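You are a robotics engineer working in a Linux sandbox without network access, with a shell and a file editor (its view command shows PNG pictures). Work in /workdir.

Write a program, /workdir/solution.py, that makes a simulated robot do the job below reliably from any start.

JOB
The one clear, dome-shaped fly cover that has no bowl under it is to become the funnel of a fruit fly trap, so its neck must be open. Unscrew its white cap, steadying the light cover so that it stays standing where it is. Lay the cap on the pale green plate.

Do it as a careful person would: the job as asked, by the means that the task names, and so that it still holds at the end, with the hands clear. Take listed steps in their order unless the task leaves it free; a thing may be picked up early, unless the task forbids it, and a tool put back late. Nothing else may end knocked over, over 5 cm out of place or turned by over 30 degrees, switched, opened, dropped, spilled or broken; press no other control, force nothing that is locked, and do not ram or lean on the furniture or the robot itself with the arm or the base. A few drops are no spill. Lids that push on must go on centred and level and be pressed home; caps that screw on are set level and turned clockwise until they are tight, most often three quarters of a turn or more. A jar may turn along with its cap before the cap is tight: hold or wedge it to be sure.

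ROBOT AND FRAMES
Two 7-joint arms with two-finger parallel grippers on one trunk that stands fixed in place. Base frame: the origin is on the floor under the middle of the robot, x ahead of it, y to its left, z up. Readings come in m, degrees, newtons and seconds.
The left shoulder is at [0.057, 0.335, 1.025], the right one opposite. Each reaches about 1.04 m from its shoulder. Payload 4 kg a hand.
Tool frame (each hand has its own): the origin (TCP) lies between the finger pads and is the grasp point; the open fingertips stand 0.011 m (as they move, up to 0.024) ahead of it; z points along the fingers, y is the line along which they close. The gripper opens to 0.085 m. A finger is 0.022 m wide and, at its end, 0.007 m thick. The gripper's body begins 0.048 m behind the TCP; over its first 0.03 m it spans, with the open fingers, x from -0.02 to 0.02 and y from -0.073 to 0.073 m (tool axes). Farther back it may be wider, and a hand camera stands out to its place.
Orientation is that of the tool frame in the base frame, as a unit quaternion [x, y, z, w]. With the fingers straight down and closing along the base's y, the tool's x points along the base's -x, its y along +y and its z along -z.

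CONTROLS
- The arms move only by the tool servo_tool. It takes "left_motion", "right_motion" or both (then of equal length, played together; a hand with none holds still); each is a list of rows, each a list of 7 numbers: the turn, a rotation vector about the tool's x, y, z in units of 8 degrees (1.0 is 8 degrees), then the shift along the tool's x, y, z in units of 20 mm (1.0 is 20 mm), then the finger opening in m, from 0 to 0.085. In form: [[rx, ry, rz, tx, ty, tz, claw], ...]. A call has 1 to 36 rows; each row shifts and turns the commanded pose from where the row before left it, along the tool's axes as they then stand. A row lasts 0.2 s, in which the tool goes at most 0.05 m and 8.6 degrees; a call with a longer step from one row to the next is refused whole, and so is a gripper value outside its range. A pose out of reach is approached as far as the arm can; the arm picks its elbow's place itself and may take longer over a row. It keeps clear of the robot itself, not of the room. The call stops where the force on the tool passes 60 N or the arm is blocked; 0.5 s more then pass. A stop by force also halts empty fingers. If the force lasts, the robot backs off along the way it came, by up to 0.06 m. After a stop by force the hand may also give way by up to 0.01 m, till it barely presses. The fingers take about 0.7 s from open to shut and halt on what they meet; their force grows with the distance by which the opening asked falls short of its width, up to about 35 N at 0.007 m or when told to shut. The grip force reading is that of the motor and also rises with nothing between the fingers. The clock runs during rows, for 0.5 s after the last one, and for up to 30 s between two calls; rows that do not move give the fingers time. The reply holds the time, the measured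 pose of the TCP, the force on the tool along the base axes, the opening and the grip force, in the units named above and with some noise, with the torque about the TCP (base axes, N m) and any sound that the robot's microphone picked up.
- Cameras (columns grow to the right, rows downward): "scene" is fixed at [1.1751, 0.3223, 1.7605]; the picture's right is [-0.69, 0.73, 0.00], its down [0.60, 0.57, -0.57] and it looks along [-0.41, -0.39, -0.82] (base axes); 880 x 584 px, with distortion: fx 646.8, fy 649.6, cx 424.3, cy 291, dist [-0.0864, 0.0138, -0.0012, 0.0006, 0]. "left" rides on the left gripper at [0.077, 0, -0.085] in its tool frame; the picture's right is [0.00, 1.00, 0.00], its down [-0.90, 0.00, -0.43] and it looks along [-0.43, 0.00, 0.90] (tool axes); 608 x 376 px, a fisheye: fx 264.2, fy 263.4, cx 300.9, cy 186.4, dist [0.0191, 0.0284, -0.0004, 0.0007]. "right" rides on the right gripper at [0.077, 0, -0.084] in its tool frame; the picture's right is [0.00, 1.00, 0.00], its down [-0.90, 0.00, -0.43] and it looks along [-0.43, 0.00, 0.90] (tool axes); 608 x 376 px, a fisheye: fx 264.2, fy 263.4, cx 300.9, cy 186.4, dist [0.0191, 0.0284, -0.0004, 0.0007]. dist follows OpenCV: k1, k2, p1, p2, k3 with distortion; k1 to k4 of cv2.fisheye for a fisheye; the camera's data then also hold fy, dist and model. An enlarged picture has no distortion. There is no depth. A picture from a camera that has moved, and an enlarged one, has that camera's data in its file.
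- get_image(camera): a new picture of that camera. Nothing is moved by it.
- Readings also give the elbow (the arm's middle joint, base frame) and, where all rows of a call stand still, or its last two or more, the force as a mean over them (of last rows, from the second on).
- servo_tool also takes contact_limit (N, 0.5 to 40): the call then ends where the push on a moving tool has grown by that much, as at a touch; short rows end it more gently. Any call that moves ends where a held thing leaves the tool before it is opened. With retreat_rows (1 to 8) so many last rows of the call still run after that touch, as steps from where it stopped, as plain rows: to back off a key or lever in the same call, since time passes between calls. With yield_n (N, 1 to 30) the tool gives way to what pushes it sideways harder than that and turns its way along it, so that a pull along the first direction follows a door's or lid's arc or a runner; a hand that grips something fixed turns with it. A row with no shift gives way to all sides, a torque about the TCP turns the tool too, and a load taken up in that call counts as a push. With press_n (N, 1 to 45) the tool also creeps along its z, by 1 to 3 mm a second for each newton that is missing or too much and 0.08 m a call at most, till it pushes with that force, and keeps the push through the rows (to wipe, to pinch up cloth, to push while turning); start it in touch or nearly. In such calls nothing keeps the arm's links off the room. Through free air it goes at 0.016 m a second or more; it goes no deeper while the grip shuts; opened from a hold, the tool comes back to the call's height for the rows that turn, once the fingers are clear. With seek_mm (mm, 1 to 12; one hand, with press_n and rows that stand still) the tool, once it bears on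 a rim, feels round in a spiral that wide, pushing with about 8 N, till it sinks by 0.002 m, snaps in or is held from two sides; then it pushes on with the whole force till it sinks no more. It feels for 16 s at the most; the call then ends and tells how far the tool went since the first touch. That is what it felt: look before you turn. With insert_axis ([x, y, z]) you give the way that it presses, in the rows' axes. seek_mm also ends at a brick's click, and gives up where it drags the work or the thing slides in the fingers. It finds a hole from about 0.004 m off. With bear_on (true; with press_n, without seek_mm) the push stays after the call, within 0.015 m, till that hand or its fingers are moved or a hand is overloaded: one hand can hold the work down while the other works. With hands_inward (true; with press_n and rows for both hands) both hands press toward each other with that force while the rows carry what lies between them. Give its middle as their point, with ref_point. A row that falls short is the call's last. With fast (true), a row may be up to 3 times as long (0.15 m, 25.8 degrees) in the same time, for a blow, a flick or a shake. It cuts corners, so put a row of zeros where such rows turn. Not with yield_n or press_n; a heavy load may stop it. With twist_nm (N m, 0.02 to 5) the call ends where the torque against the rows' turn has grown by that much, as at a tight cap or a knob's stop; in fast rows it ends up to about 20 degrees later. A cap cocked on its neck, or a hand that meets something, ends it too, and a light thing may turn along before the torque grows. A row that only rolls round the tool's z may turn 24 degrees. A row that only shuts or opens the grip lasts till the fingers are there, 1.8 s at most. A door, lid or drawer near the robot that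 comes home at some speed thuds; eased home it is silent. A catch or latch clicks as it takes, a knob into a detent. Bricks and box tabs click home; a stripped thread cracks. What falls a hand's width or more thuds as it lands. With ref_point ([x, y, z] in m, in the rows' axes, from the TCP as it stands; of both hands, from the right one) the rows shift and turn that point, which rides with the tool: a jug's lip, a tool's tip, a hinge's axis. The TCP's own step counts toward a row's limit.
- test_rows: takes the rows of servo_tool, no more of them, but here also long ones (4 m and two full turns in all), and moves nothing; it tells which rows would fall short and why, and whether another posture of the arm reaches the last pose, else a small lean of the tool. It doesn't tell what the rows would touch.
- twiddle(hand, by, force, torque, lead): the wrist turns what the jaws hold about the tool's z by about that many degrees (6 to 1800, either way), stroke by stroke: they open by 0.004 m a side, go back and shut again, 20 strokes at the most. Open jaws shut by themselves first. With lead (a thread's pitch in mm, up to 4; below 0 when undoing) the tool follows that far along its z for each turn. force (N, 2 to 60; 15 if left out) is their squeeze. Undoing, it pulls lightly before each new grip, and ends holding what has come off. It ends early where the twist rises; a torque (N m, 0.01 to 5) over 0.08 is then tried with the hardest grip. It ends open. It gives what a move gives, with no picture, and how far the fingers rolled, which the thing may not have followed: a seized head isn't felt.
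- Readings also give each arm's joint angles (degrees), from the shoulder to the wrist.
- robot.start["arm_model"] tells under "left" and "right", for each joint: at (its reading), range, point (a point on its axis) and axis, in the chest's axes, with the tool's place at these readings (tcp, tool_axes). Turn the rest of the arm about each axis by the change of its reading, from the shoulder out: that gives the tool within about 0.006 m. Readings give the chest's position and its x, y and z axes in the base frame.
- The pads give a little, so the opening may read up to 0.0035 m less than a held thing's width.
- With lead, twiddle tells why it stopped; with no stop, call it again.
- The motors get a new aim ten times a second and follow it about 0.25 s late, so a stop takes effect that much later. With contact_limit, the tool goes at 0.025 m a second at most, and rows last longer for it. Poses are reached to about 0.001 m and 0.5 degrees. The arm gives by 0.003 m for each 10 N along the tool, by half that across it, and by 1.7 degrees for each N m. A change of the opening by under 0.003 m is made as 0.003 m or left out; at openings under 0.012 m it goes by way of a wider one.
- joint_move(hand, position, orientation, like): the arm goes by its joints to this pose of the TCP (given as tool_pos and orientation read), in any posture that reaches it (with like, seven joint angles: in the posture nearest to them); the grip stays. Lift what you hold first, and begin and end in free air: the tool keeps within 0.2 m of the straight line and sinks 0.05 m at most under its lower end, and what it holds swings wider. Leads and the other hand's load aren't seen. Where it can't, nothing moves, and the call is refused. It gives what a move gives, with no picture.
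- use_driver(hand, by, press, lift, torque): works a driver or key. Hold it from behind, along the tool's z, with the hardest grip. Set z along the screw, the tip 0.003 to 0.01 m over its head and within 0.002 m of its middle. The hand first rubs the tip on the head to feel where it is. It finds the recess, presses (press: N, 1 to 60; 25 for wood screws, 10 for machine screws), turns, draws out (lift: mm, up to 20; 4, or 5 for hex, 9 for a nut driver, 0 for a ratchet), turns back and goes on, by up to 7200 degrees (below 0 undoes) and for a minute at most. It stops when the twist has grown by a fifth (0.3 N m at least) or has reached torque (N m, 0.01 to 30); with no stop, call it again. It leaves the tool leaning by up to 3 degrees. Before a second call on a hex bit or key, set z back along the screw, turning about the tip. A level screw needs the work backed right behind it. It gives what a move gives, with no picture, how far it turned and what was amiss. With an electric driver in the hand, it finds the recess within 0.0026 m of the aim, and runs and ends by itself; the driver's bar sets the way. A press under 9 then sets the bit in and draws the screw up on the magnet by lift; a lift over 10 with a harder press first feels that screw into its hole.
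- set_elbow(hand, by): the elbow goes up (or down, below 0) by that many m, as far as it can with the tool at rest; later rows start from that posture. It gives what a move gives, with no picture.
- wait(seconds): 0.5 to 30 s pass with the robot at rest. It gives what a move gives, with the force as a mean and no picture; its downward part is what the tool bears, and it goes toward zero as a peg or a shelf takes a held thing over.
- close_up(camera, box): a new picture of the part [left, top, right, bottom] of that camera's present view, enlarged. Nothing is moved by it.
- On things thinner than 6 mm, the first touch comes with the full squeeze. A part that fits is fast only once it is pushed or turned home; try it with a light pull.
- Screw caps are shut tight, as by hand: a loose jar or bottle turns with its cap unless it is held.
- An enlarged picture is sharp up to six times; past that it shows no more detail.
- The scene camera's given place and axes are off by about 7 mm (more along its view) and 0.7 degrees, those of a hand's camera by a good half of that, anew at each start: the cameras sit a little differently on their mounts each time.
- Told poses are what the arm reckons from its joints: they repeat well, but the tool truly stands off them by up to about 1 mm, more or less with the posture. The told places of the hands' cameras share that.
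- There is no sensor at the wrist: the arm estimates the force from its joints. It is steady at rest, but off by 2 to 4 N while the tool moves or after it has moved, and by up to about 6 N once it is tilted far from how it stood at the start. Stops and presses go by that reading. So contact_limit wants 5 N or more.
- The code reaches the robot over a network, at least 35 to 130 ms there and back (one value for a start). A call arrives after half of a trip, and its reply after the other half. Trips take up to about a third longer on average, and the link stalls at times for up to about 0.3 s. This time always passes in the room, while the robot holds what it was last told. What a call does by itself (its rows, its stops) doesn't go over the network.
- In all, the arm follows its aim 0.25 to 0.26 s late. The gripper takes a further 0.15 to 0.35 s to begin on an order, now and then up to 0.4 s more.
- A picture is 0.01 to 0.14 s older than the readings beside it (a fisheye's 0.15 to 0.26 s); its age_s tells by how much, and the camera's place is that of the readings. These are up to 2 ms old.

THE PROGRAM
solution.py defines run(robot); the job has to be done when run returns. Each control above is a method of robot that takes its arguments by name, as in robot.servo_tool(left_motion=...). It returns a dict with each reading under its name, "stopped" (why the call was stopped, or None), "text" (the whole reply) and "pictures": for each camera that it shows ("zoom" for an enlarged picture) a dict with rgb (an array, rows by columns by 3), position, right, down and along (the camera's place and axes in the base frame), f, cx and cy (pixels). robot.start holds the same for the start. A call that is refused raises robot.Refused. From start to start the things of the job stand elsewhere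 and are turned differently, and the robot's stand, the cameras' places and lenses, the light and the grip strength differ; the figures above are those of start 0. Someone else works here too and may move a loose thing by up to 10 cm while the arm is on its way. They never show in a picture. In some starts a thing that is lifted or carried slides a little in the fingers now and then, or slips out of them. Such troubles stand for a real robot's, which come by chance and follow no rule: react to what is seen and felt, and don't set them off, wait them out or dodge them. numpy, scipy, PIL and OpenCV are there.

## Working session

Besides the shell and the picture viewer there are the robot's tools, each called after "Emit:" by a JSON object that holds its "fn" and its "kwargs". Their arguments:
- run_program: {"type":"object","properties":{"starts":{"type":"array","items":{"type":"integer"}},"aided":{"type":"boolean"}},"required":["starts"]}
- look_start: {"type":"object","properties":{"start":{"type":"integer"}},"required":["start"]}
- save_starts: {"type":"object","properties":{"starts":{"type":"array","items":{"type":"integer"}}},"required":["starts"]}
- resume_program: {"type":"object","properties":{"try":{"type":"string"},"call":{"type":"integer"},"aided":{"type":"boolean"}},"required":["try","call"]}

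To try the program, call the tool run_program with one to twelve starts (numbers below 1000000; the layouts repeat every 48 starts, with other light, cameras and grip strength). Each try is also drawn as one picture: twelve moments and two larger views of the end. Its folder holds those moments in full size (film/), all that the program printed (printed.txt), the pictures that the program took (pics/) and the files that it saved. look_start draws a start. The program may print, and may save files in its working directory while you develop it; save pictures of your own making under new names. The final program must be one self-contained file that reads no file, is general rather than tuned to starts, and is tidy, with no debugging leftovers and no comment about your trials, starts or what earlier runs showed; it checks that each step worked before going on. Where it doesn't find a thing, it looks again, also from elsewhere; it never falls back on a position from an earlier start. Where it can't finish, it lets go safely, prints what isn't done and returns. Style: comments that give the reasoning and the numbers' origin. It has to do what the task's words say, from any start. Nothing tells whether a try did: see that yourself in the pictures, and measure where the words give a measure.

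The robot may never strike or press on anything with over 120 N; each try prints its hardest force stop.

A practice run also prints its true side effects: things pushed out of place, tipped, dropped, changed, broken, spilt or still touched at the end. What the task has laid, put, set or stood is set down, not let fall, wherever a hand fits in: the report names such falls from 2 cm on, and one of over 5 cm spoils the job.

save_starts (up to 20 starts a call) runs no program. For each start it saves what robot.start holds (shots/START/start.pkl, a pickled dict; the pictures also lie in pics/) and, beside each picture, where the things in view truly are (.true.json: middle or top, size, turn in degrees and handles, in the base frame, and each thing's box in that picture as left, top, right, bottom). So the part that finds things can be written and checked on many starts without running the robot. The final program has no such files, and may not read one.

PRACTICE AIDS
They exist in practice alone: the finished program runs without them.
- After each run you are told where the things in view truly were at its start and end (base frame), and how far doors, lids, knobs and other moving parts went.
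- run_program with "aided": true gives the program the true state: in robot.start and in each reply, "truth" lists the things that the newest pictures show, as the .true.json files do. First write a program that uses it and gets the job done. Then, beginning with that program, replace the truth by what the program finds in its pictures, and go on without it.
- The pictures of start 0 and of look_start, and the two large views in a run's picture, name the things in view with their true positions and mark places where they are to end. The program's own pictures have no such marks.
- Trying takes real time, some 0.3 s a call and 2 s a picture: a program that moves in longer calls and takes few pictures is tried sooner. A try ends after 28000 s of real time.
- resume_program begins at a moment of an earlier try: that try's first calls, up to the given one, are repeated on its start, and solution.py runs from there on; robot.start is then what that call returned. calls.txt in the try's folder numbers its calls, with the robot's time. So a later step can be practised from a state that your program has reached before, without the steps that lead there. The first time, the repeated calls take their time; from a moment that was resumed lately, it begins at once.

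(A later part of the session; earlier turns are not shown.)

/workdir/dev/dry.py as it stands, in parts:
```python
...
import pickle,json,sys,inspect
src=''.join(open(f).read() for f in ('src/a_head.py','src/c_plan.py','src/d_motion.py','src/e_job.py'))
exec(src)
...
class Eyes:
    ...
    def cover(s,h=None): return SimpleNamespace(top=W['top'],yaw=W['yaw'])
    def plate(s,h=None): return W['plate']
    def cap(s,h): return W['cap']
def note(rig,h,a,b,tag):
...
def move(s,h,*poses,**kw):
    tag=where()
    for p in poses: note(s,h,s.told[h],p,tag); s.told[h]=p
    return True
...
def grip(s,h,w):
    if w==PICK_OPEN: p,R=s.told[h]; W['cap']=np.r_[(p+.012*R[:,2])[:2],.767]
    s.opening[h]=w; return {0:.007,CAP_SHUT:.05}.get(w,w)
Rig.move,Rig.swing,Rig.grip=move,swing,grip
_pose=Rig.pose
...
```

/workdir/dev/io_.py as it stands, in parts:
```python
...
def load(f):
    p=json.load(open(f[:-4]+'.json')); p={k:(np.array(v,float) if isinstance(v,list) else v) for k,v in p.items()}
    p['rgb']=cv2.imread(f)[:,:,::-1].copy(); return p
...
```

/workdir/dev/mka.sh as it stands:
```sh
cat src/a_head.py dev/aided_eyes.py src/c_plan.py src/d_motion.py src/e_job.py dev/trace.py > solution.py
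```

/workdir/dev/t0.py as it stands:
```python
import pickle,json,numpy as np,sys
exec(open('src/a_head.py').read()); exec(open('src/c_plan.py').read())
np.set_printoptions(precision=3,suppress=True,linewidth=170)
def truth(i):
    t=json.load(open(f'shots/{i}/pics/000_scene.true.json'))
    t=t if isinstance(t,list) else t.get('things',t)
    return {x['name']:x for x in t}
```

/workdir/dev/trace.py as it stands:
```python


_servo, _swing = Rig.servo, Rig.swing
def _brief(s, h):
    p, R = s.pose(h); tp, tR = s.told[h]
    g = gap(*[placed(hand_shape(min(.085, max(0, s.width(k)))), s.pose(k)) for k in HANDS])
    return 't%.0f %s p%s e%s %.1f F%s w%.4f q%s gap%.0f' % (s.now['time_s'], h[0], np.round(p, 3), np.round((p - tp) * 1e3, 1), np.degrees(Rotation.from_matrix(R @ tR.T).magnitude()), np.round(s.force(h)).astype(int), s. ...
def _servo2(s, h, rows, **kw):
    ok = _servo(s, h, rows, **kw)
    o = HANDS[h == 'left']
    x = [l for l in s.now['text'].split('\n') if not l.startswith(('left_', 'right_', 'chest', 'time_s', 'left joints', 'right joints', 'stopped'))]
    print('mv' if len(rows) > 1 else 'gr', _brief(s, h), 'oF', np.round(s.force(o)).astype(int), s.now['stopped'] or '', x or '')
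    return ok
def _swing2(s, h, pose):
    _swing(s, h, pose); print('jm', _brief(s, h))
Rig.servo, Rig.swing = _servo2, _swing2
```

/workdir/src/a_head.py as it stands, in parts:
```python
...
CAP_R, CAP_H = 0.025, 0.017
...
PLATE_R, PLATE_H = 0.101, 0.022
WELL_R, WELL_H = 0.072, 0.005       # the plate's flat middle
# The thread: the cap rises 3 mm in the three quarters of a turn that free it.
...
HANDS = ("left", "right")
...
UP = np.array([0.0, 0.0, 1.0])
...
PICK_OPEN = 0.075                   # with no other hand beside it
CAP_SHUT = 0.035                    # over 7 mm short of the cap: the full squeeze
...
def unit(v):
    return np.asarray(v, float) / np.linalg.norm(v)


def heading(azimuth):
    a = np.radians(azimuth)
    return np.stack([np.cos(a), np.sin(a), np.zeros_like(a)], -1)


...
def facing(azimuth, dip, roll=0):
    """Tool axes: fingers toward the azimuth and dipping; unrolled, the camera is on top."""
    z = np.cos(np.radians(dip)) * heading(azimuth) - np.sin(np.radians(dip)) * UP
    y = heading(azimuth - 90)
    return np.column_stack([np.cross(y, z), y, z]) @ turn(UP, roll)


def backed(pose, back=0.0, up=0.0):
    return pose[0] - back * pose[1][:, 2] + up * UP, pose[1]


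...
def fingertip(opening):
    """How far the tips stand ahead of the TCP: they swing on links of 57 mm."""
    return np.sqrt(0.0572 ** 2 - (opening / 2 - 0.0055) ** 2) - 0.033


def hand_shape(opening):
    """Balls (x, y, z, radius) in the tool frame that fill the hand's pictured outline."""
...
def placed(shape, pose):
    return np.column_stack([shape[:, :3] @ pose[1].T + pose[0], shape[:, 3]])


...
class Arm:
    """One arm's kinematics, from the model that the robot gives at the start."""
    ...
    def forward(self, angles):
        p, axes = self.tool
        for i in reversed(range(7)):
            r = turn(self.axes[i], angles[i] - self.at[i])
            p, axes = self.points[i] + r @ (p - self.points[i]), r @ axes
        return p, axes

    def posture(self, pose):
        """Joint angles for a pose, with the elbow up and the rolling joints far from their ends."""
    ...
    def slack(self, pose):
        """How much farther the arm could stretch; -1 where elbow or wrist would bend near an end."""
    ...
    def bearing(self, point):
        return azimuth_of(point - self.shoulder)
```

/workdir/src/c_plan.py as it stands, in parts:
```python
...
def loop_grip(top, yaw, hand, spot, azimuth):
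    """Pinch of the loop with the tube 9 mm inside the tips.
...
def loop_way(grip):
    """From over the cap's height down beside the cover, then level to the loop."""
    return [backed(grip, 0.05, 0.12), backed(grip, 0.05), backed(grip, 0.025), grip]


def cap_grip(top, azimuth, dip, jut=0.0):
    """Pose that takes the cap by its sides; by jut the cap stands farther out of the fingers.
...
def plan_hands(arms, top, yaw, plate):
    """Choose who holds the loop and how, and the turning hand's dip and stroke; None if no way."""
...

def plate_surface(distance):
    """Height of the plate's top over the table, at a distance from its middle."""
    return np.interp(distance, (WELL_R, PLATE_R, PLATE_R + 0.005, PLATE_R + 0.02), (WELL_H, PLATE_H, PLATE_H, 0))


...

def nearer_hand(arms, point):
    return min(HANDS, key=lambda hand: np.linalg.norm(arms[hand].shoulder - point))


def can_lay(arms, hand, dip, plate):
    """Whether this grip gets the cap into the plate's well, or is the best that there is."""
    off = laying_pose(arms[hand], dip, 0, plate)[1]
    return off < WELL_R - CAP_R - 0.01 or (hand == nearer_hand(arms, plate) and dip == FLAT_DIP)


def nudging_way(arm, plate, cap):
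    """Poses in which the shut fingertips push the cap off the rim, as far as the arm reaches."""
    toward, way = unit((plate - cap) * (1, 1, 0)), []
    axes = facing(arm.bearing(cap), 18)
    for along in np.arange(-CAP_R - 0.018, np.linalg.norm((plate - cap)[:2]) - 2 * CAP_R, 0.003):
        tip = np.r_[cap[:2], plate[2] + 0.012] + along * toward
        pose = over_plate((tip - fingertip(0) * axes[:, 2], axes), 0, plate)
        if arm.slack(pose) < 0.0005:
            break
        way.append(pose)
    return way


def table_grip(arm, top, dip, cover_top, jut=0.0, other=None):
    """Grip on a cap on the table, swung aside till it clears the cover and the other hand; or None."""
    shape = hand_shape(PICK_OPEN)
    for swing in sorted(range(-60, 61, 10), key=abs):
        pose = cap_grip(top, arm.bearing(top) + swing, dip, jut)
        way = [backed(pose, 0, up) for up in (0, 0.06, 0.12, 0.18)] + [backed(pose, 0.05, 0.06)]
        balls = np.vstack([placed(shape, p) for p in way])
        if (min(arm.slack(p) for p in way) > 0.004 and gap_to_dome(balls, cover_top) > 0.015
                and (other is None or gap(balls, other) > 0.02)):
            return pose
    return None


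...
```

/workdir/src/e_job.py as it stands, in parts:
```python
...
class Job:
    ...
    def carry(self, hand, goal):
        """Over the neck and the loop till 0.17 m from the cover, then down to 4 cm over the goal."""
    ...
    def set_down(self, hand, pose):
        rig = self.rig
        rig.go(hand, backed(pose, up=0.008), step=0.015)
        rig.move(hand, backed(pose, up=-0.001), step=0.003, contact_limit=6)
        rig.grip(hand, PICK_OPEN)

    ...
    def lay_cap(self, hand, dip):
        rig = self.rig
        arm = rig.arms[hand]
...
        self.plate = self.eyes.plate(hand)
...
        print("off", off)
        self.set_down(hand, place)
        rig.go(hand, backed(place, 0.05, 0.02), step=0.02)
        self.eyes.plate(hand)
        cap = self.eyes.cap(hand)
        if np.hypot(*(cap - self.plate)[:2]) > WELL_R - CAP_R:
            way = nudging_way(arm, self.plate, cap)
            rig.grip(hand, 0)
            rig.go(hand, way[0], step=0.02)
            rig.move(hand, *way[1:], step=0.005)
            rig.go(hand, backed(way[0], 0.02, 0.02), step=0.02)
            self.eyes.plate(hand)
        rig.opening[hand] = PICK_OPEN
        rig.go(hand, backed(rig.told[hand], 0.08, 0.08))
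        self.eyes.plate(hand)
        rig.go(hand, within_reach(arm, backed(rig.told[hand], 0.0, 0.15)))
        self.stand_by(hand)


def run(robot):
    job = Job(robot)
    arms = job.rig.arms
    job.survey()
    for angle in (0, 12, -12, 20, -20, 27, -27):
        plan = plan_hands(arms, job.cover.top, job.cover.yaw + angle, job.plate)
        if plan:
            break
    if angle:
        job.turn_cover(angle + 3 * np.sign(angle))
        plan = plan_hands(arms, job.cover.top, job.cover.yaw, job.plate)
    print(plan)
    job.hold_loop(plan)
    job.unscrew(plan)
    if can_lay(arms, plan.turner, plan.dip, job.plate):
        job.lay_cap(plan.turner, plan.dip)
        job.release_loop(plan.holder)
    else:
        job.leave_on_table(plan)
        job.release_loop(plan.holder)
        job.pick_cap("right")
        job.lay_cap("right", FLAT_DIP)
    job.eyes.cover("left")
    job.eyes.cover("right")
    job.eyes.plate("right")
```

```bash
cd /workdir; python3 - <<'E'
s=open('src/c_plan.py').read()
a=s.index('def plate_surface'); b=s.index('def nearer_hand')
s=s[:a]+'''def holding(dip, jut=0.0):
    """Where a grip has the middle of the cap's top, in the tool frame."""
    p, axes = cap_grip(np.zeros(3), 0.0, dip, jut)
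    return -p @ axes


def plate_surface(distance):
    """Height of the plate's top over the table, at a distance from its middle."""
    return np.interp(distance, (WELL_R, RIM_R, PLATE_R + 0.005, PLATE_R + 0.02), (WELL_H, PLATE_H, PLATE_H, 0))


def laying_pose(arm, dip, held, plate):
    """Pose that lays the held cap as near to the plate's middle as the arm reaches, and how near.

    It keeps 2 cm short of the middle, so that the box under the wrist stays outside the rim.
    Up on the rim there is room to flatten the hand, which gains 7 mm of reach.
    """
    azimuth, shape = arm.bearing(plate), hand_shape(2 * CAP_R)
    foot = held - CAP_H * facing(0.0, dip)[2]
    for off in np.arange(0.02, PLATE_R - 0.004, 0.002):
        tilt = np.interp(off, (WELL_R - CAP_R, WELL_R), (0, 8))
        rest = plate_surface(min(off + CAP_R, PLATE_R)) + CAP_R * np.sin(np.radians(tilt))
        axes = facing(azimuth, dip - tilt)
        pose = plate - off * heading(azimuth) + rest * UP - axes @ foot, axes
        balls = placed(shape, pose)
        floor = plate[2] + plate_surface(np.hypot(*(balls[:, :2] - plate[:2]).T)) + 0.001
        pose = backed(pose, up=max(0, (floor - balls[:, 2] + balls[:, 3]).max()))
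        if arm.slack(pose) > 0.001:
            return pose, off
    return None, np.inf


def jut_for(arm, dip, plate):
    """Only a plate at the very end of the reach is worth a grip with the pads' ends."""
    return float(np.clip(laying_pose(arm, dip, holding(dip), plate)[1] - 0.076, 0, 0.009))


'''+s[b:]
s=s.replace("laying_pose(arms[hand], dip, 0, plate)","laying_pose(arms[hand], dip, holding(dip), plate)")
a=s.index('def nudging_way'); b=s.index('def table_grip')
s=s[:a]+'''def nudging_way(arm, plate, cap):
    """Poses in which the shut fingertips pass 3 mm over the rim and push the cap off it."""
    toward, axes = unit((plate - cap) * (1, 1, 0)), facing(arm.bearing(cap), 18)
    corner = np.r_[cap[:2], plate[2] + PLATE_H + 0.003] + 0.011 * axes[:, 0] - fingertip(0) * axes[:, 2]
    end = np.hypot(*(plate - cap)[:2]) - WELL_R + 0.005
    way = [(corner + along * toward, axes) for along in np.arange(-CAP_R - 0.02, end, 0.003)]
    return [pose for pose in way if arm.slack(pose) > 0.0005]


'''+s[b:]
open('src/c_plan.py','w').write(s)
s=open('src/a_head.py').read()
s=s.replace("WELL_R, WELL_H = 0.072, 0.005       # the plate's flat middle","WELL_R, WELL_H, RIM_R = 0.072, 0.004, 0.092     # its flat middle, and where the slope ends")
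open('src/a_head.py','w').write(s)
s=open('src/e_job.py').read()
s=s.replace("self.carry(hand, laying_pose(arm, dip, self.jut, self.plate)[0])","self.carry(hand, laying_pose(arm, dip, holding(dip, self.jut), self.plate)[0])")
s=s.replace("        place, off = laying_pose(arm, dip, self.jut, self.plate)\n","        p, axes = rig.pose(hand)\n        held = (self.eyes.cap(hand) - p) @ axes\n        print('held', held - holding(dip, self.jut))\n        place, off = laying_pose(arm, dip, held, self.plate)\n")
s=s.replace("rig.move(hand, backed(pose, up=-0.001), step=0.003, contact_limit=6)","rig.move(hand, pose, step=0.003, contact_limit=5)")
s=s.replace('''        self.eyes.plate(hand)
        cap = self.eyes.cap(hand)
        if np.hypot(*(cap - self.plate)[:2]) > WELL_R - CAP_R:''','''        cap = self.eyes.cap(hand)
        if np.hypot(*(cap - self.plate)[:2]) > WELL_R - CAP_R + 0.007:''')
s=s.replace('''    job.eyes.cover("left")
    job.eyes.cover("right")
    job.eyes.plate("right")
''','''    job.eyes.cover("left")
    job.eyes.cover("right")
''')
open('src/e_job.py','w').write(s)
E
sh dev/mka.sh; (python3 dev/dry.py 0 > /tmp/a & python3 dev/dry.py 1 > /tmp/b; wait); cat /tmp/a /tmp/b | sort -n | awk 'NF>1'
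```

```text
0 KeyError('cap')
1 KeyError('cap')
2 KeyError('cap')
3 TypeError("'NoneType' object is not subscriptable")
4 KeyError('cap')
5 TypeError("'NoneType' object is not subscriptable")
6 TypeError("'NoneType' object is not subscriptable")
7 KeyError('cap')
8 KeyError('cap')
9 KeyError('cap')
10 KeyError('cap')
11 KeyError('cap')
12 KeyError('cap')
13 TypeError("'NoneType' object is not subscriptable")
14 KeyError('cap')
15 KeyError('cap')
16 TypeError("'NoneType' object is not subscriptable")
17 TypeError("'NoneType' object is not subscriptable")
18 KeyError('cap')
19 TypeError("'NoneType' object is not subscriptable")
20 KeyError('cap')
21 KeyError('cap')
22 KeyError('cap')
23 KeyError('cap')
24 TypeError("'NoneType' object is not subscriptable")
25 TypeError("'NoneType' object is not subscriptable")
26 KeyError('cap')
27 KeyError('cap')
28 KeyError('cap')
29 TypeError("'NoneType' object is not subscriptable")
30 TypeError("'NoneType' object is not subscriptable")
31 KeyError('cap')
32 TypeError("'NoneType' object is not subscriptable")
33 TypeError("'NoneType' object is not subscriptable")
34 TypeError("'NoneType' object is not subscriptable")
35 TypeError("'NoneType' object is not subscriptable")
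36 KeyError('cap')
37 KeyError('cap')
38 TypeError("'NoneType' object is not subscriptable")
39 TypeError("'NoneType' object is not subscriptable")
40 TypeError("'NoneType' object is not subscriptable")
41 KeyError('cap')
42 TypeError("'NoneType' object is not subscriptable")
43 TypeError("'NoneType' object is not subscriptable")
44 KeyError('cap')
45 KeyError('cap')
46 TypeError("'NoneType' object is not subscriptable")
47 TypeError("'NoneType' object is not subscriptable")
```

```bash
cd /workdir; python3 - <<'E'
s=open('dev/dry.py').read()
s=s.replace("    def cap(s,h): return W['cap']","    def cap(s,h): return s.rig.told[h][0]+s.rig.told[h][1]@W['held'] if s.rig.opening[h]==CAP_SHUT else W['cap']")
s=s.replace("    if w==PICK_OPEN: p,R=s.told[h]; W['cap']=np.r_[(p+.012*R[:,2])[:2],.767]","    p,R=s.told[h]\n    if w==PICK_OPEN: W['cap']=p+R@W['held']\n    if w==CAP_SHUT: W['held']=((W['cap'] if 'cap' in W else W['top']+[0,0,.003])-p)@R")
open('dev/dry.py','w').write(s)
E
(python3 dev/dry.py 0 > /tmp/a & python3 dev/dry.py 1 > /tmp/b; wait); cat /tmp/a /tmp/b | sort -n | awk 'NF>1'; cat >> dev/trace.py <<'E'
_run = run
def run(robot):
    import builtins, traceback
    out = open('trace.txt', 'w'); _print = builtins.print
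    builtins.print = lambda *a, **k: _print(*a, file=out, flush=True) if a and str(a[0]).startswith(('mv', 'gr', 'jm', '   TRUE', 'namespace', '#')) else (_print(*a), _print(*a, file=out, flush=True))
    try:
        _run(robot)
    except Exception:
        print(traceback.format_exc()[-420:])
E
sh dev/mka.sh
```

```text
(no output)
```

Emit:
{"fn": "run_program", "kwargs": {"starts": [96,99,100,103,105,106,113,119,133,138,142,143], "aided": true}}

```text
start 96: the program ran to its end; ended at 156 s after 91 calls; force stops 0; side effects: none; picture: runs/016_start96/film.png
truly, at the start (base frame, m): dip bowl cover middle [0.936, 0.078, 0.823], turned -148.0 degrees; green side plate middle [1.085, -0.231, 0.761], turned -113.0 degrees
truly, at the end (base frame, m): dip bowl cover middle [0.936, 0.078, 0.823], turned -148.0 degrees; green side plate middle [1.085, -0.231, 0.761], turned -113.0 degrees
lift [ 0.7 -1.6 -3.3]
held [-0.0008 -0.0003  0.0027]
off 0.027999999999999994

start 99: the program ran to its end; ended at 168 s after 87 calls; force stops 0; side effects: none; picture: runs/016_start99/film.png
truly, at the start (base frame, m): dip bowl cover middle [0.771, 0.125, 0.823], turned -86.0 degrees; green side plate middle [1.112, -0.194, 0.761], turned 5.0 degrees; dip bowl cover cap middle [0.771, 0.125, 0.892], turned -86.0 degrees
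truly, at the end (base frame, m): dip bowl cover middle [0.771, 0.124, 0.823], turned -86.0 degrees; green side plate middle [1.112, -0.194, 0.761], turned 5.0 degrees
lift [ 0.9  0.9 -0.4]
held [ 0.0023  0.0002 -0.0009]
off 0.04599999999999998

start 100: the program ran to its end; ended at 136 s after 71 calls; force stops 0; side effects: cover dip is still touched; picture: runs/016_start100/film.png
truly, at the start (base frame, m): dip bowl cover middle [0.793, -0.039, 0.823], turned 17.0 degrees; green side plate middle [1.132, -0.434, 0.761], turned -50.0 degrees; dip bowl cover cap middle [0.793, -0.039, 0.892], turned 17.0 degrees
truly, at the end (base frame, m): dip bowl cover middle [0.792, -0.037, 0.824], turned 16.0 degrees; green side plate middle [1.132, -0.434, 0.761], turned -50.0 degrees; rice crumb middle [1.088, -0.088, 0.753], turned 165.0 degrees; dish rag middle [0.852, 0.306, 0.753], its own corners [[0.707, 0.311, 0.754], [0.94, 0.195, 0.754], [0.992, 0.298, 0.755], [0.763, 0.416, 0.753]], 99% lying open; rice crumb middle [1.126, -0.078, 0.753], turned 25.0 degrees; rice crumb middle [1.122, -0.115, 0.753], turned -45.0 degrees; flower mug middle [1.039, 0.282, 0.798], turned 118.0 degrees; rice crumb middle [1.157, -0.065, 0.753], turned -125.0 degrees; rice crumb middle [1.13, -0.14, 0.753], turned 95.0 degrees; dip bowl cover cap middle [1.083, -0.431, 0.762], turned -28.0 degrees; plastic tumbler middle [1.125, 0.243, 0.805], turned -45.0 degrees; empty sachet middle [0.937, 0.386, 0.756], its own corners [[0.904, 0.366, 0.75], [0.965, 0.359, 0.751], [0.97, 0.407, 0.75], [0.91, 0.414, 0.75]], 100% lying open; drinking glass middle [1.198, 0.179, 0.805], turned -45.0 degrees; dirty teaspoon middle [1.244, 0.048, 0.79], turned -59.0 degrees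; blue pattern bowl middle [1.232, 0.08, 0.776], turned -45.0 degrees; dirty teaspoon middle [1.266, 0.069, 0.79], turned -19.0 degrees
lift [-1.9 -3.4 -1.7]
held [-0.0018 -0.0008 -0.0016]
off 0.05799999999999997
^^^^^^^^^^^^^^^^^^^^^^^^^^^^^^^^^^^^^^^^^^^^^^^^^^^^^^^^^^^^^^^^^^^^^^^^^
        like=self.arms[hand].posture(pose).tolist()))
        ^^^^^^^^^^^^^^^^^^^^^^^^^^^^^^^^^^^^^^^^^^^^
           ~~~~~~~~~~~~^^
Refused: it found no way there; nothing moved

start 103: the program ran to its end; ended at 30 s after 14 calls; force stops 0; side effects: none; picture: runs/016_start103/film.png
truly, at the start (base frame, m): dip bowl cover middle [0.847, -0.113, 0.823], turned 161.0 degrees; green side plate middle [1.018, -0.302, 0.761], turned 67.0 degrees
truly, at the end (base frame, m): dip bowl cover middle [0.847, -0.113, 0.823], turned 161.0 degrees; green side plate middle [1.018, -0.302, 0.761], turned 67.0 degrees; dip bowl cover cap middle [0.847, -0.113, 0.892], turned 161.0 degrees
^^^^^^^^^^^^^^^^^^^^^^^^^^^^^^^^^^^^^^^^^^^^^^^^^^^^^^^^^^^^^^^^^^^^^^^^^
        like=self.arms[hand].posture(pose).tolist()))
        ^^^^^^^^^^^^^^^^^^^^^^^^^^^^^^^^^^^^^^^^^^^^
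           ~~~~~~~~~~~~^^
Refused: it found no way there; nothing moved

start 105: the program ran to its end; ended at 155 s after 83 calls; force stops 0; side effects: none; picture: runs/016_start105/film.png
truly, at the start (base frame, m): dip bowl cover middle [0.727, 0.18, 0.823], turned -120.0 degrees; green side plate middle [1.06, -0.216, 0.761], turned -38.0 degrees; dip bowl cover cap middle [0.727, 0.18, 0.892], turned -120.0 degrees
truly, at the end (base frame, m): dip bowl cover middle [0.724, 0.183, 0.823], turned -116.0 degrees; green side plate middle [1.06, -0.216, 0.761], turned -38.0 degrees
lift [ 0.7 -1.5 -2.1]
held [-0.0049  0.0014 -0.0001]
off 0.03399999999999999

start 106: the program ran to its end; ended at 150 s after 71 calls; force stops 0; side effects: none; picture: runs/016_start106/film.png
truly, at the start (base frame, m): dip bowl cover middle [0.699, -0.032, 0.823], turned 139.0 degrees; green side plate middle [1.078, -0.299, 0.761], turned -73.0 degrees; dip bowl cover cap middle [0.699, -0.032, 0.892], turned 139.0 degrees
truly, at the end (base frame, m): dip bowl cover middle [0.701, -0.031, 0.823], turned 142.0 degrees; green side plate middle [1.076, -0.296, 0.761], turned -73.0 degrees
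lift [ 1.4  1.  -1.7]
held [ 0.002 -0.     0.004]
off 0.02

start 113: the program ran to its end; ended at 178 s after 87 calls; force stops 0; side effects: none; picture: runs/016_start113/film.png
truly, at the start (base frame, m): dip bowl cover middle [0.96, -0.012, 0.823], turned -91.0 degrees; green side plate middle [1.053, -0.293, 0.761], turned 84.0 degrees
truly, at the end (base frame, m): dip bowl cover middle [0.96, -0.012, 0.823], turned -91.0 degrees; green side plate middle [1.053, -0.293, 0.761], turned 84.0 degrees
lift [0.4 1.  0.5]
held [-0.0007 -0.0003 -0.0006]
off 0.02

start 119: the program ran to its end; ended at 147 s after 71 calls; force stops 0; side effects: none; picture: runs/016_start119/film.png
truly, at the start (base frame, m): dip bowl cover middle [0.711, 0.148, 0.823], turned 7.0 degrees; green side plate middle [1.107, -0.211, 0.761], turned 20.0 degrees; dip bowl cover cap middle [0.711, 0.148, 0.892], turned 7.0 degrees
truly, at the end (base frame, m): dip bowl cover middle [0.711, 0.15, 0.823], turned 6.0 degrees; green side plate middle [1.107, -0.211, 0.761], turned 20.0 degrees
lift [-0.1 -1.4 -2.9]
held [-0.0003  0.0004  0.0046]
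off 0.03599999999999999

start 133: the program ran to its end; ended at 174 s after 86 calls; force stops 0; side effects: none; picture: runs/016_start133/film.png
truly, at the start (base frame, m): dip bowl cover middle [0.875, 0.092, 0.823], turned 4.0 degrees; green side plate middle [1.168, -0.216, 0.761], turned -124.0 degrees
truly, at the end (base frame, m): dip bowl cover middle [0.876, 0.092, 0.823], turned 19.0 degrees; green side plate middle [1.168, -0.216, 0.761], turned -124.0 degrees
lift [-2.9 -0.3  0.2]
held [0.0012 0.0014 0.004 ]
off 0.07399999999999995

start 138: the program ran to its end; ended at 166 s after 87 calls; force stops 0; side effects: none; picture: runs/016_start138/film.png
truly, at the start (base frame, m): dip bowl cover middle [0.733, 0.099, 0.823], turned -128.0 degrees; green side plate middle [1.144, -0.352, 0.761], turned 130.0 degrees; dip bowl cover cap middle [0.733, 0.099, 0.892], turned -128.0 degrees
truly, at the end (base frame, m): dip bowl cover middle [0.732, 0.099, 0.823], turned -128.0 degrees; green side plate middle [1.144, -0.352, 0.761], turned 130.0 degrees
lift [ 0.9 -0.5 -0.2]
held [-0.0001 -0.0016 -0.0007]
off 0.06199999999999997

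start 142: the program ran to its end; ended at 180 s after 92 calls; force stops 0; side effects: none; picture: runs/016_start142/film.png
truly, at the start (base frame, m): dip bowl cover middle [0.767, 0.121, 0.823], turned -40.0 degrees; green side plate middle [1.178, -0.263, 0.761], turned 56.0 degrees; dip bowl cover cap middle [0.767, 0.121, 0.892], turned -40.0 degrees
truly, at the end (base frame, m): dip bowl cover middle [0.767, 0.12, 0.823], turned -39.0 degrees; green side plate middle [1.178, -0.262, 0.761], turned 55.0 degrees
lift [-0.3 -0.6 -1.5]
held [ 0.0018 -0.0004  0.002 ]
off 0.08199999999999995

start 143: the program ran to its end; ended at 166 s after 87 calls; force stops 0; side effects: none; picture: runs/016_start143/film.png
truly, at the start (base frame, m): dip bowl cover middle [0.794, -0.097, 0.823], turned -88.0 degrees; green side plate middle [1.054, -0.268, 0.761], turned -154.0 degrees
truly, at the end (base frame, m): dip bowl cover middle [0.795, -0.096, 0.823], turned -89.0 degrees; green side plate middle [1.054, -0.268, 0.761], turned -154.0 degrees
lift [-1.3 -0.3 -3.3]
held [-0.0014 -0.0005 -0.0025]
off 0.02
```

```bash
cd /workdir; for s in 100 103; do echo == $s; grep -v TRUE runs/016_start$s/trace.txt | grep "^mv\|^jm\|^gr" | tail -3 | cut -c1-140; done; for d in runs/016_*; do echo $d $(grep TRUE $d/trace.txt | grep "cap\[" | tail -1 | cut -c 8-); done; echo; grep -h "^jm" runs/016_start99/trace.txt | cut -c1-120; grep "^mv\|^gr" runs/016_start105/trace.txt | sed -n 5,22p | cut -c1-130;  grep TRUE runs/016_start105/trace.txt | cut -c1-140 | head -12
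```

```text
== 100
mv t132 r p[ 0.987 -0.416  0.818] e[-0.5  2.3 -1.5] 0.4 F[1 0 3] w0.0000 q[ -2  76  10  58   4 -26 -13] gap339 oF [1 0 0]  
mv t134 r p[ 0.911 -0.41   0.922] e[-0.7  1.1 -1.7] 0.4 F[1 0 2] w0.0756 q[ -1  57   9  82   5 -31 -12] gap323 oF [1 0 0]  
mv t136 r p[ 0.91  -0.411  1.072] e[-1.  -0.3 -2.3] 0.5 F[0 0 0] w0.0756 q[ -3  44   5  77  10 -13 -13] gap379 oF [2 0 0]  
== 103
mv t22 r p[ 0.714 -0.181  1.016] e[-0.6  0.8 -0.8] 0.3 F[-1  0  0] w0.0624 q[ -5  28 -14 101 -74  12 136] gap431 oF [0 0 1]  
mv t26 r p[ 0.713 -0.181  1.016] e[-0.9  1.3 -0.8] 0.3 F[2 2 0] w0.0624 q[  4  27  -2 101 -81  17  51] gap453 oF [-1  0  0]  
jm t29 r p[ 0.55  -0.331  1.15 ] e[0. 0. 0.] 0.0 F[ 1  1 -2] w0.0624 q[-26   5   5 112 -70  58 104] gap577
runs/016_start100 ver[0.792, -0.036, 0.824] y16.0 t0 ate[1.132, -0.434, 0.761] y-50.0 t0 cap[1.083, -0.431, 0.762] y-28.0 t0
runs/016_start103 ver[0.847, -0.113, 0.823] y161.0 t0 ate[1.018, -0.302, 0.761] y67.0 t0 cap[0.847, -0.113, 0.892] y161.0 t0
runs/016_start105 ver[0.724, 0.183, 0.824] y-117.0 t0 ate[1.06, -0.216, 0.761] y-38.0 t0 cap[1.026, -0.219, 0.762] y160.0 t0
runs/016_start106 ver[0.701, -0.031, 0.823] y142.0 t0 ate[1.076, -0.296, 0.761] y-73.0 t0 cap[1.053, -0.301, 0.762] y79.0 t0
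runs/016_start113 ver[0.96, -0.012, 0.823] y-91.0 t0 ate[1.053, -0.293, 0.761] y84.0 t0 cap[1.034, -0.294, 0.762] y-151.0 t0
runs/016_start119 ver[0.711, 0.15, 0.824] y6.0 t0 ate[1.107, -0.211, 0.761] y20.0 t0 cap[1.07, -0.214, 0.762] y-45.0 t0
runs/016_start133 ver[0.876, 0.092, 0.823] y19.0 t0 ate[1.168, -0.216, 0.761] y-124.0 t0 cap[1.119, -0.223, 0.762] y-38.0 t0
runs/016_start138 ver[0.732, 0.099, 0.823] y-128.0 t0 ate[1.144, -0.352, 0.761] y130.0 t0 cap[1.094, -0.347, 0.762] y167.0 t0
runs/016_start142 ver[0.767, 0.12, 0.823] y-39.0 t0 ate[1.178, -0.262, 0.761] y55.0 t0 cap[1.129, -0.266, 0.762] y-90.0 t0
runs/016_start143 ver[0.795, -0.096, 0.823] y-89.0 t0 ate[1.054, -0.268, 0.761] y-154.0 t0 cap[1.035, -0.27, 0.762] y-151.0 t0
runs/016_start96 ver[0.936, 0.078, 0.824] y-148.0 t0 ate[1.085, -0.231, 0.761] y-113.0 t0 cap[1.053, -0.238, 0.762] y126.0 t0
runs/016_start99 ver[0.771, 0.124, 0.823] y-86.0 t0 ate[1.112, -0.194, 0.761] y5.0 t0 cap[1.065, -0.2, 0.762] y-119.0 t0

jm t5 l p[0.55 0.33 1.15] e[0. 0. 0.] 0.0 F[ 2 -2 -2] w0.0851 q[-34   7  -3 109 -68  62 105] gap339
jm t10 r p[ 0.55 -0.33  1.15] e[0. 0. 0.] 0.0 F[-2  1  0] w0.0851 q[-34   7  -3 109 -68  62 106] gap568
jm t18 l p[0.55 0.33 1.15] e[0. 0. 0.] 0.0 F[ 2 -2 -2] w0.0624 q[-36   7  -6 109 -68  61 105] gap573
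jm t30 r p[ 0.549 -0.33   1.15 ] e[0. 0. 0.] 0.0 F[-1 -1  0] w0.0624 q[-30   7   1 109 -68  62 105] gap577
jm t39 r p[0.732 0.018 1.03 ] e[0. 0. 0.] 0.0 F[-1 -2  0] w0.0624 q[ 24  45   6 105  21 -58  82] gap277
jm t50 l p[0.738 0.147 1.03 ] e[0. 0. 0.] 0.0 F[ 2  0 -2] w0.0624 q[  8  37  -3  65 -12  51  30] gap110
jm t122 l p[0.55  0.33  1.149] e[0. 0. 0.] 0.0 F[ 1  0 -2] w0.0756 q[-28   7   4 109 -68  62 105] gap349
jm t132 r p[ 0.55  -0.33   1.151] e[0. 0. 0.] 0.0 F[-1  0 -1] w0.0188 q[-33   7  -2 109 -68  62 105] gap588
jm t138 r p[0.656 0.222 1.031] e[0. 0. 0.] 0.0 F[-2 -2  0] w0.0188 q[ 42  41  -1  85  -1 -12   2] gap96
jm t168 r p[ 0.55 -0.33  1.15] e[0. 0. 0.] 0.0 F[-1  0  0] w0.0753 q[-34   7  -3 109 -68  62 105] gap571
gr t43 l p[0.612 0.132 1.   ] e[-0.2 -0.3  0.2] 0.2 F[4 5 0] w0.0196 q[ 45  42   6 131 -44 -78  86] gap340 oF [ 2 -1 -2]  
mv t44 l p[0.612 0.133 0.881] e[-0.2  0.1  0.8] 0.2 F[ 1  4 -3] w0.0196 q[ 45  64   5 127 -44 -90  73] gap395 oF [ 1 -1 -2]  
mv t46 l p[0.662 0.135 0.877] e[0.3 0.4 0.9] 0.2 F[ 2  6 -1] w0.0196 q[ 42  64   8 120 -39 -83  76] gap399 oF [ 2 -1 -2]  
gr t47 l p[0.662 0.135 0.877] e[0.2 0.5 0.8] 0.2 F[ 2  6 -2] w0.0073 q[ 42  64   8 120 -39 -83  76] gap399 oF [ 2 -1 -2]  
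gr t52 r p[0.7   0.125 1.001] e[-0.2 -0.1 -0.8] 0.2 F[ 2  0 -3] w0.0619 q[ 19  46 -11  68 -43  33  69] gap70 oF [ 2  6 -2]  
mv t54 r p[0.724 0.174 0.907] e[-0.2  0.5  0.3] 0.3 F[ 1 -1  1] w0.0623 q[ 22  58 -13  61 -43  26  72] gap19 oF [ 2  6 -2]  
mv t55 r p[0.722 0.175 0.906] e[-0.3  0.6 -0.4] 0.3 F[ 1  0 -1] w0.0623 q[ 33  53  -2  71 -48  10  56] gap12 oF [ 2  6 -2]  
gr t56 r p[0.722 0.175 0.907] e[-0.1 -0.1 -0.1] 0.4 F[ 2 -2 -1] w0.0500 q[ 33  53  -2  71 -48  10  56] gap13 oF [ 1  7 -1]  
mv t58 r p[0.722 0.176 0.908] e[-3.9  3.6  0.4] 0.7 F[-5  0  0] w0.0500 q[ 18  67 -17  41 -36  51  78] gap19 oF [ 6  6 -1]  
gr t60 r p[0.722 0.176 0.908] e[-3.7  3.5  0.4] 0.7 F[ 0 -2  0] w0.0619 q[ 18  67 -17  41 -36  51  78] gap19 oF [3 4 0]  
mv t62 r p[0.721 0.175 0.907] e[-0.6  0.3 -0.1] 0.6 F[ 0 -1 -1] w0.0623 q[ 32  53  -4  71 -45  10  54] gap13 oF [4 4 0]  
gr t64 r p[0.718 0.178 0.907] e[-3.8  3.6 -0.1] 0.6 F[-3  1  1] w0.0497 q[ 32  53  -4  71 -45  10  54] gap9 oF [ 7  3 -1]  
mv t65 r p[0.722 0.175 0.908] e[-3.4  2.6 -0.1] 0.5 F[-3  3  2] w0.0497 q[ 17  67 -20  41 -33  50  77] gap20 oF [ 7  3 -1]  
gr t68 r p[0.721 0.176 0.909] e[-4.5  3.4  1.1] 0.5 F[ 0  0 -2] w0.0626 q[ 17  67 -20  41 -33  50  77] gap18 oF [4 5 0]  
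mv t71 r p[0.722 0.174 0.907] e[ 0.1 -0.3 -0.3] 0.4 F[2 0 0] w0.0626 q[ 32  53  -4  71 -42   9  51] gap13 oF [ 4  4 -1]  
gr t72 r p[0.718 0.178 0.908] e[-3.3  3.2  0.5] 0.5 F[-1  2  0] w0.0493 q[ 32  53  -4  71 -42   9  51] gap10 oF [ 6  4 -2]  
mv t74 r p[0.722 0.175 0.909] e[-3.4  2.7  0.7] 0.6 F[-2  2  2] w0.0493 q[ 17  68 -22  41 -30  50  76] gap21 oF [ 6  3 -2]  
gr t75 r p[0.722 0.175 0.909] e[-3.4  2.5  0.7] 0.6 F[ 0 -1 -2] w0.0623 q[ 17  68 -22  41 -30  50  76] gap19 oF [3 5 0]  
   TRUE ver[0.727, 0.18, 0.823] y-120.0 t0 ate[1.06, -0.216, 0.761] y-38.0 t0 cap[0.727, 0.18, 0.892] y-120.0 t0
   TRUE ver[0.727, 0.18, 0.823] y-120.0 t0 ate[1.06, -0.216, 0.761] y-38.0 t0 cap[0.727, 0.18, 0.892] y-120.0 t0
   TRUE ver[0.727, 0.18, 0.823] y-120.0 t0 ate[1.06, -0.216, 0.761] y-38.0 t0 cap[0.727, 0.18, 0.892] y-120.0 t0
   TRUE ver[0.727, 0.18, 0.823] y-120.0 t0 ate[1.06, -0.216, 0.761] y-38.0 t0 cap[0.727, 0.18, 0.892] y-120.0 t0
   TRUE ver[0.727, 0.18, 0.823] y-120.0 t0 ate[1.06, -0.216, 0.761] y-38.0 t0 cap[0.727, 0.18, 0.892] y-120.0 t0
   TRUE ver[0.727, 0.18, 0.823] y-120.0 t0 ate[1.06, -0.216, 0.761] y-38.0 t0 cap[0.727, 0.18, 0.892] y-120.0 t0
   TRUE ver[0.727, 0.18, 0.823] y-120.0 t0 ate[1.06, -0.216, 0.761] y-38.0 t0 cap[0.727, 0.18, 0.892] y-120.0 t0
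   TRUE ver[0.727, 0.18, 0.824] y-120.0 t0 ate[1.06, -0.216, 0.761] y-38.0 t0 cap[0.727, 0.18, 0.892] y-120.0 t0
   TRUE ver[0.724, 0.183, 0.824] y-117.0 t1 ate[1.06, -0.216, 0.761] y-38.0 t0 cap[0.726, 0.179, 0.923] y-150.0 t0
   TRUE ver[0.724, 0.183, 0.824] y-117.0 t0 ate[1.06, -0.216, 0.761] y-38.0 t0 cap[1.016, -0.222, 0.797] y160.0 t1
   TRUE ver[0.724, 0.183, 0.824] y-117.0 t0 ate[1.06, -0.216, 0.761] y-38.0 t0 cap[1.016, -0.222, 0.797] y160.0 t1
   TRUE ver[0.724, 0.183, 0.824] y-117.0 t0 ate[1.06, -0.216, 0.761] y-38.0 t0 cap[1.026, -0.219, 0.762] y160.0 t0
```

```bash
cd /workdir; cat > dev/t2.py <<'E'
exec(open('dev/t0.py').read())
s=pickle.load(open('shots/4/start.pkl','rb')); arms={h:Arm(s,h) for h in HANDS}
def path(arm,a,b):
    P=np.array([arm.forward(np.array(a)+(np.array(b)-a)*t)[0] for t in np.linspace(0,1,21)])
    u=unit(P[-1]-P[0]); d=P-P[0]; dev=np.linalg.norm(d-np.outer(d@u,u),axis=1).max()
    print('dev %.3f sink %.3f'%(dev,min(P[0,2],P[-1,2])-P[:,2].min()),np.round(b))
path(arms['right'],[-3,44,5,77,10,-13,-13],[-34,7,-3,109,-68,62,105])
top=np.array([.847,-.113,.9]); p=plan_hands(arms,top,161,np.array([1.018,-.302,.75]))
w=loop_way(loop_grip(top,161,'left',p.spot,p.azimuth))[0]; w=(np.r_[w[0][:2],1.03],w[1]); q=arms['left'].posture(w)
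path(arms['left'],[-34,7,-3,109,-68,62,105],q)
for dip in (15,20,25,30,35):
    q0=arms['left'].posture((np.array([.55,.33,1.15]),facing(0,dip))); print(dip,np.round(q0)); path(arms['left'],q0,q)
E
python3 dev/t2.py
```

```text
dev 0.151 sink 0.048 [-34   7  -3 109 -68  62 105]
dev 0.197 sink 0.056 [ 37.  43.   8. 102.  -1. -48.  84.]
15 [ -0.  -5.   0. 138.   1. -28.  -1.]
dev 0.064 sink 0.000 [ 37.  43.   8. 102.  -1. -48.  84.]
20 [ -0.  -7.   0. 134.   1. -16.  -1.]
dev 0.067 sink 0.000 [ 37.  43.   8. 102.  -1. -48.  84.]
25 [  1.  -8.   1. 129.   2.  -6.  -1.]
dev 0.069 sink 0.000 [ 37.  43.   8. 102.  -1. -48.  84.]
30 [  1.  -8.   1. 124.  -1.   4.   1.]
dev 0.073 sink 0.000 [ 37.  43.   8. 102.  -1. -48.  84.]
35 [ -0.  -8.   0. 119.  -1.  14.   1.]
dev 0.076 sink 0.000 [ 37.  43.   8. 102.  -1. -48.  84.]
```

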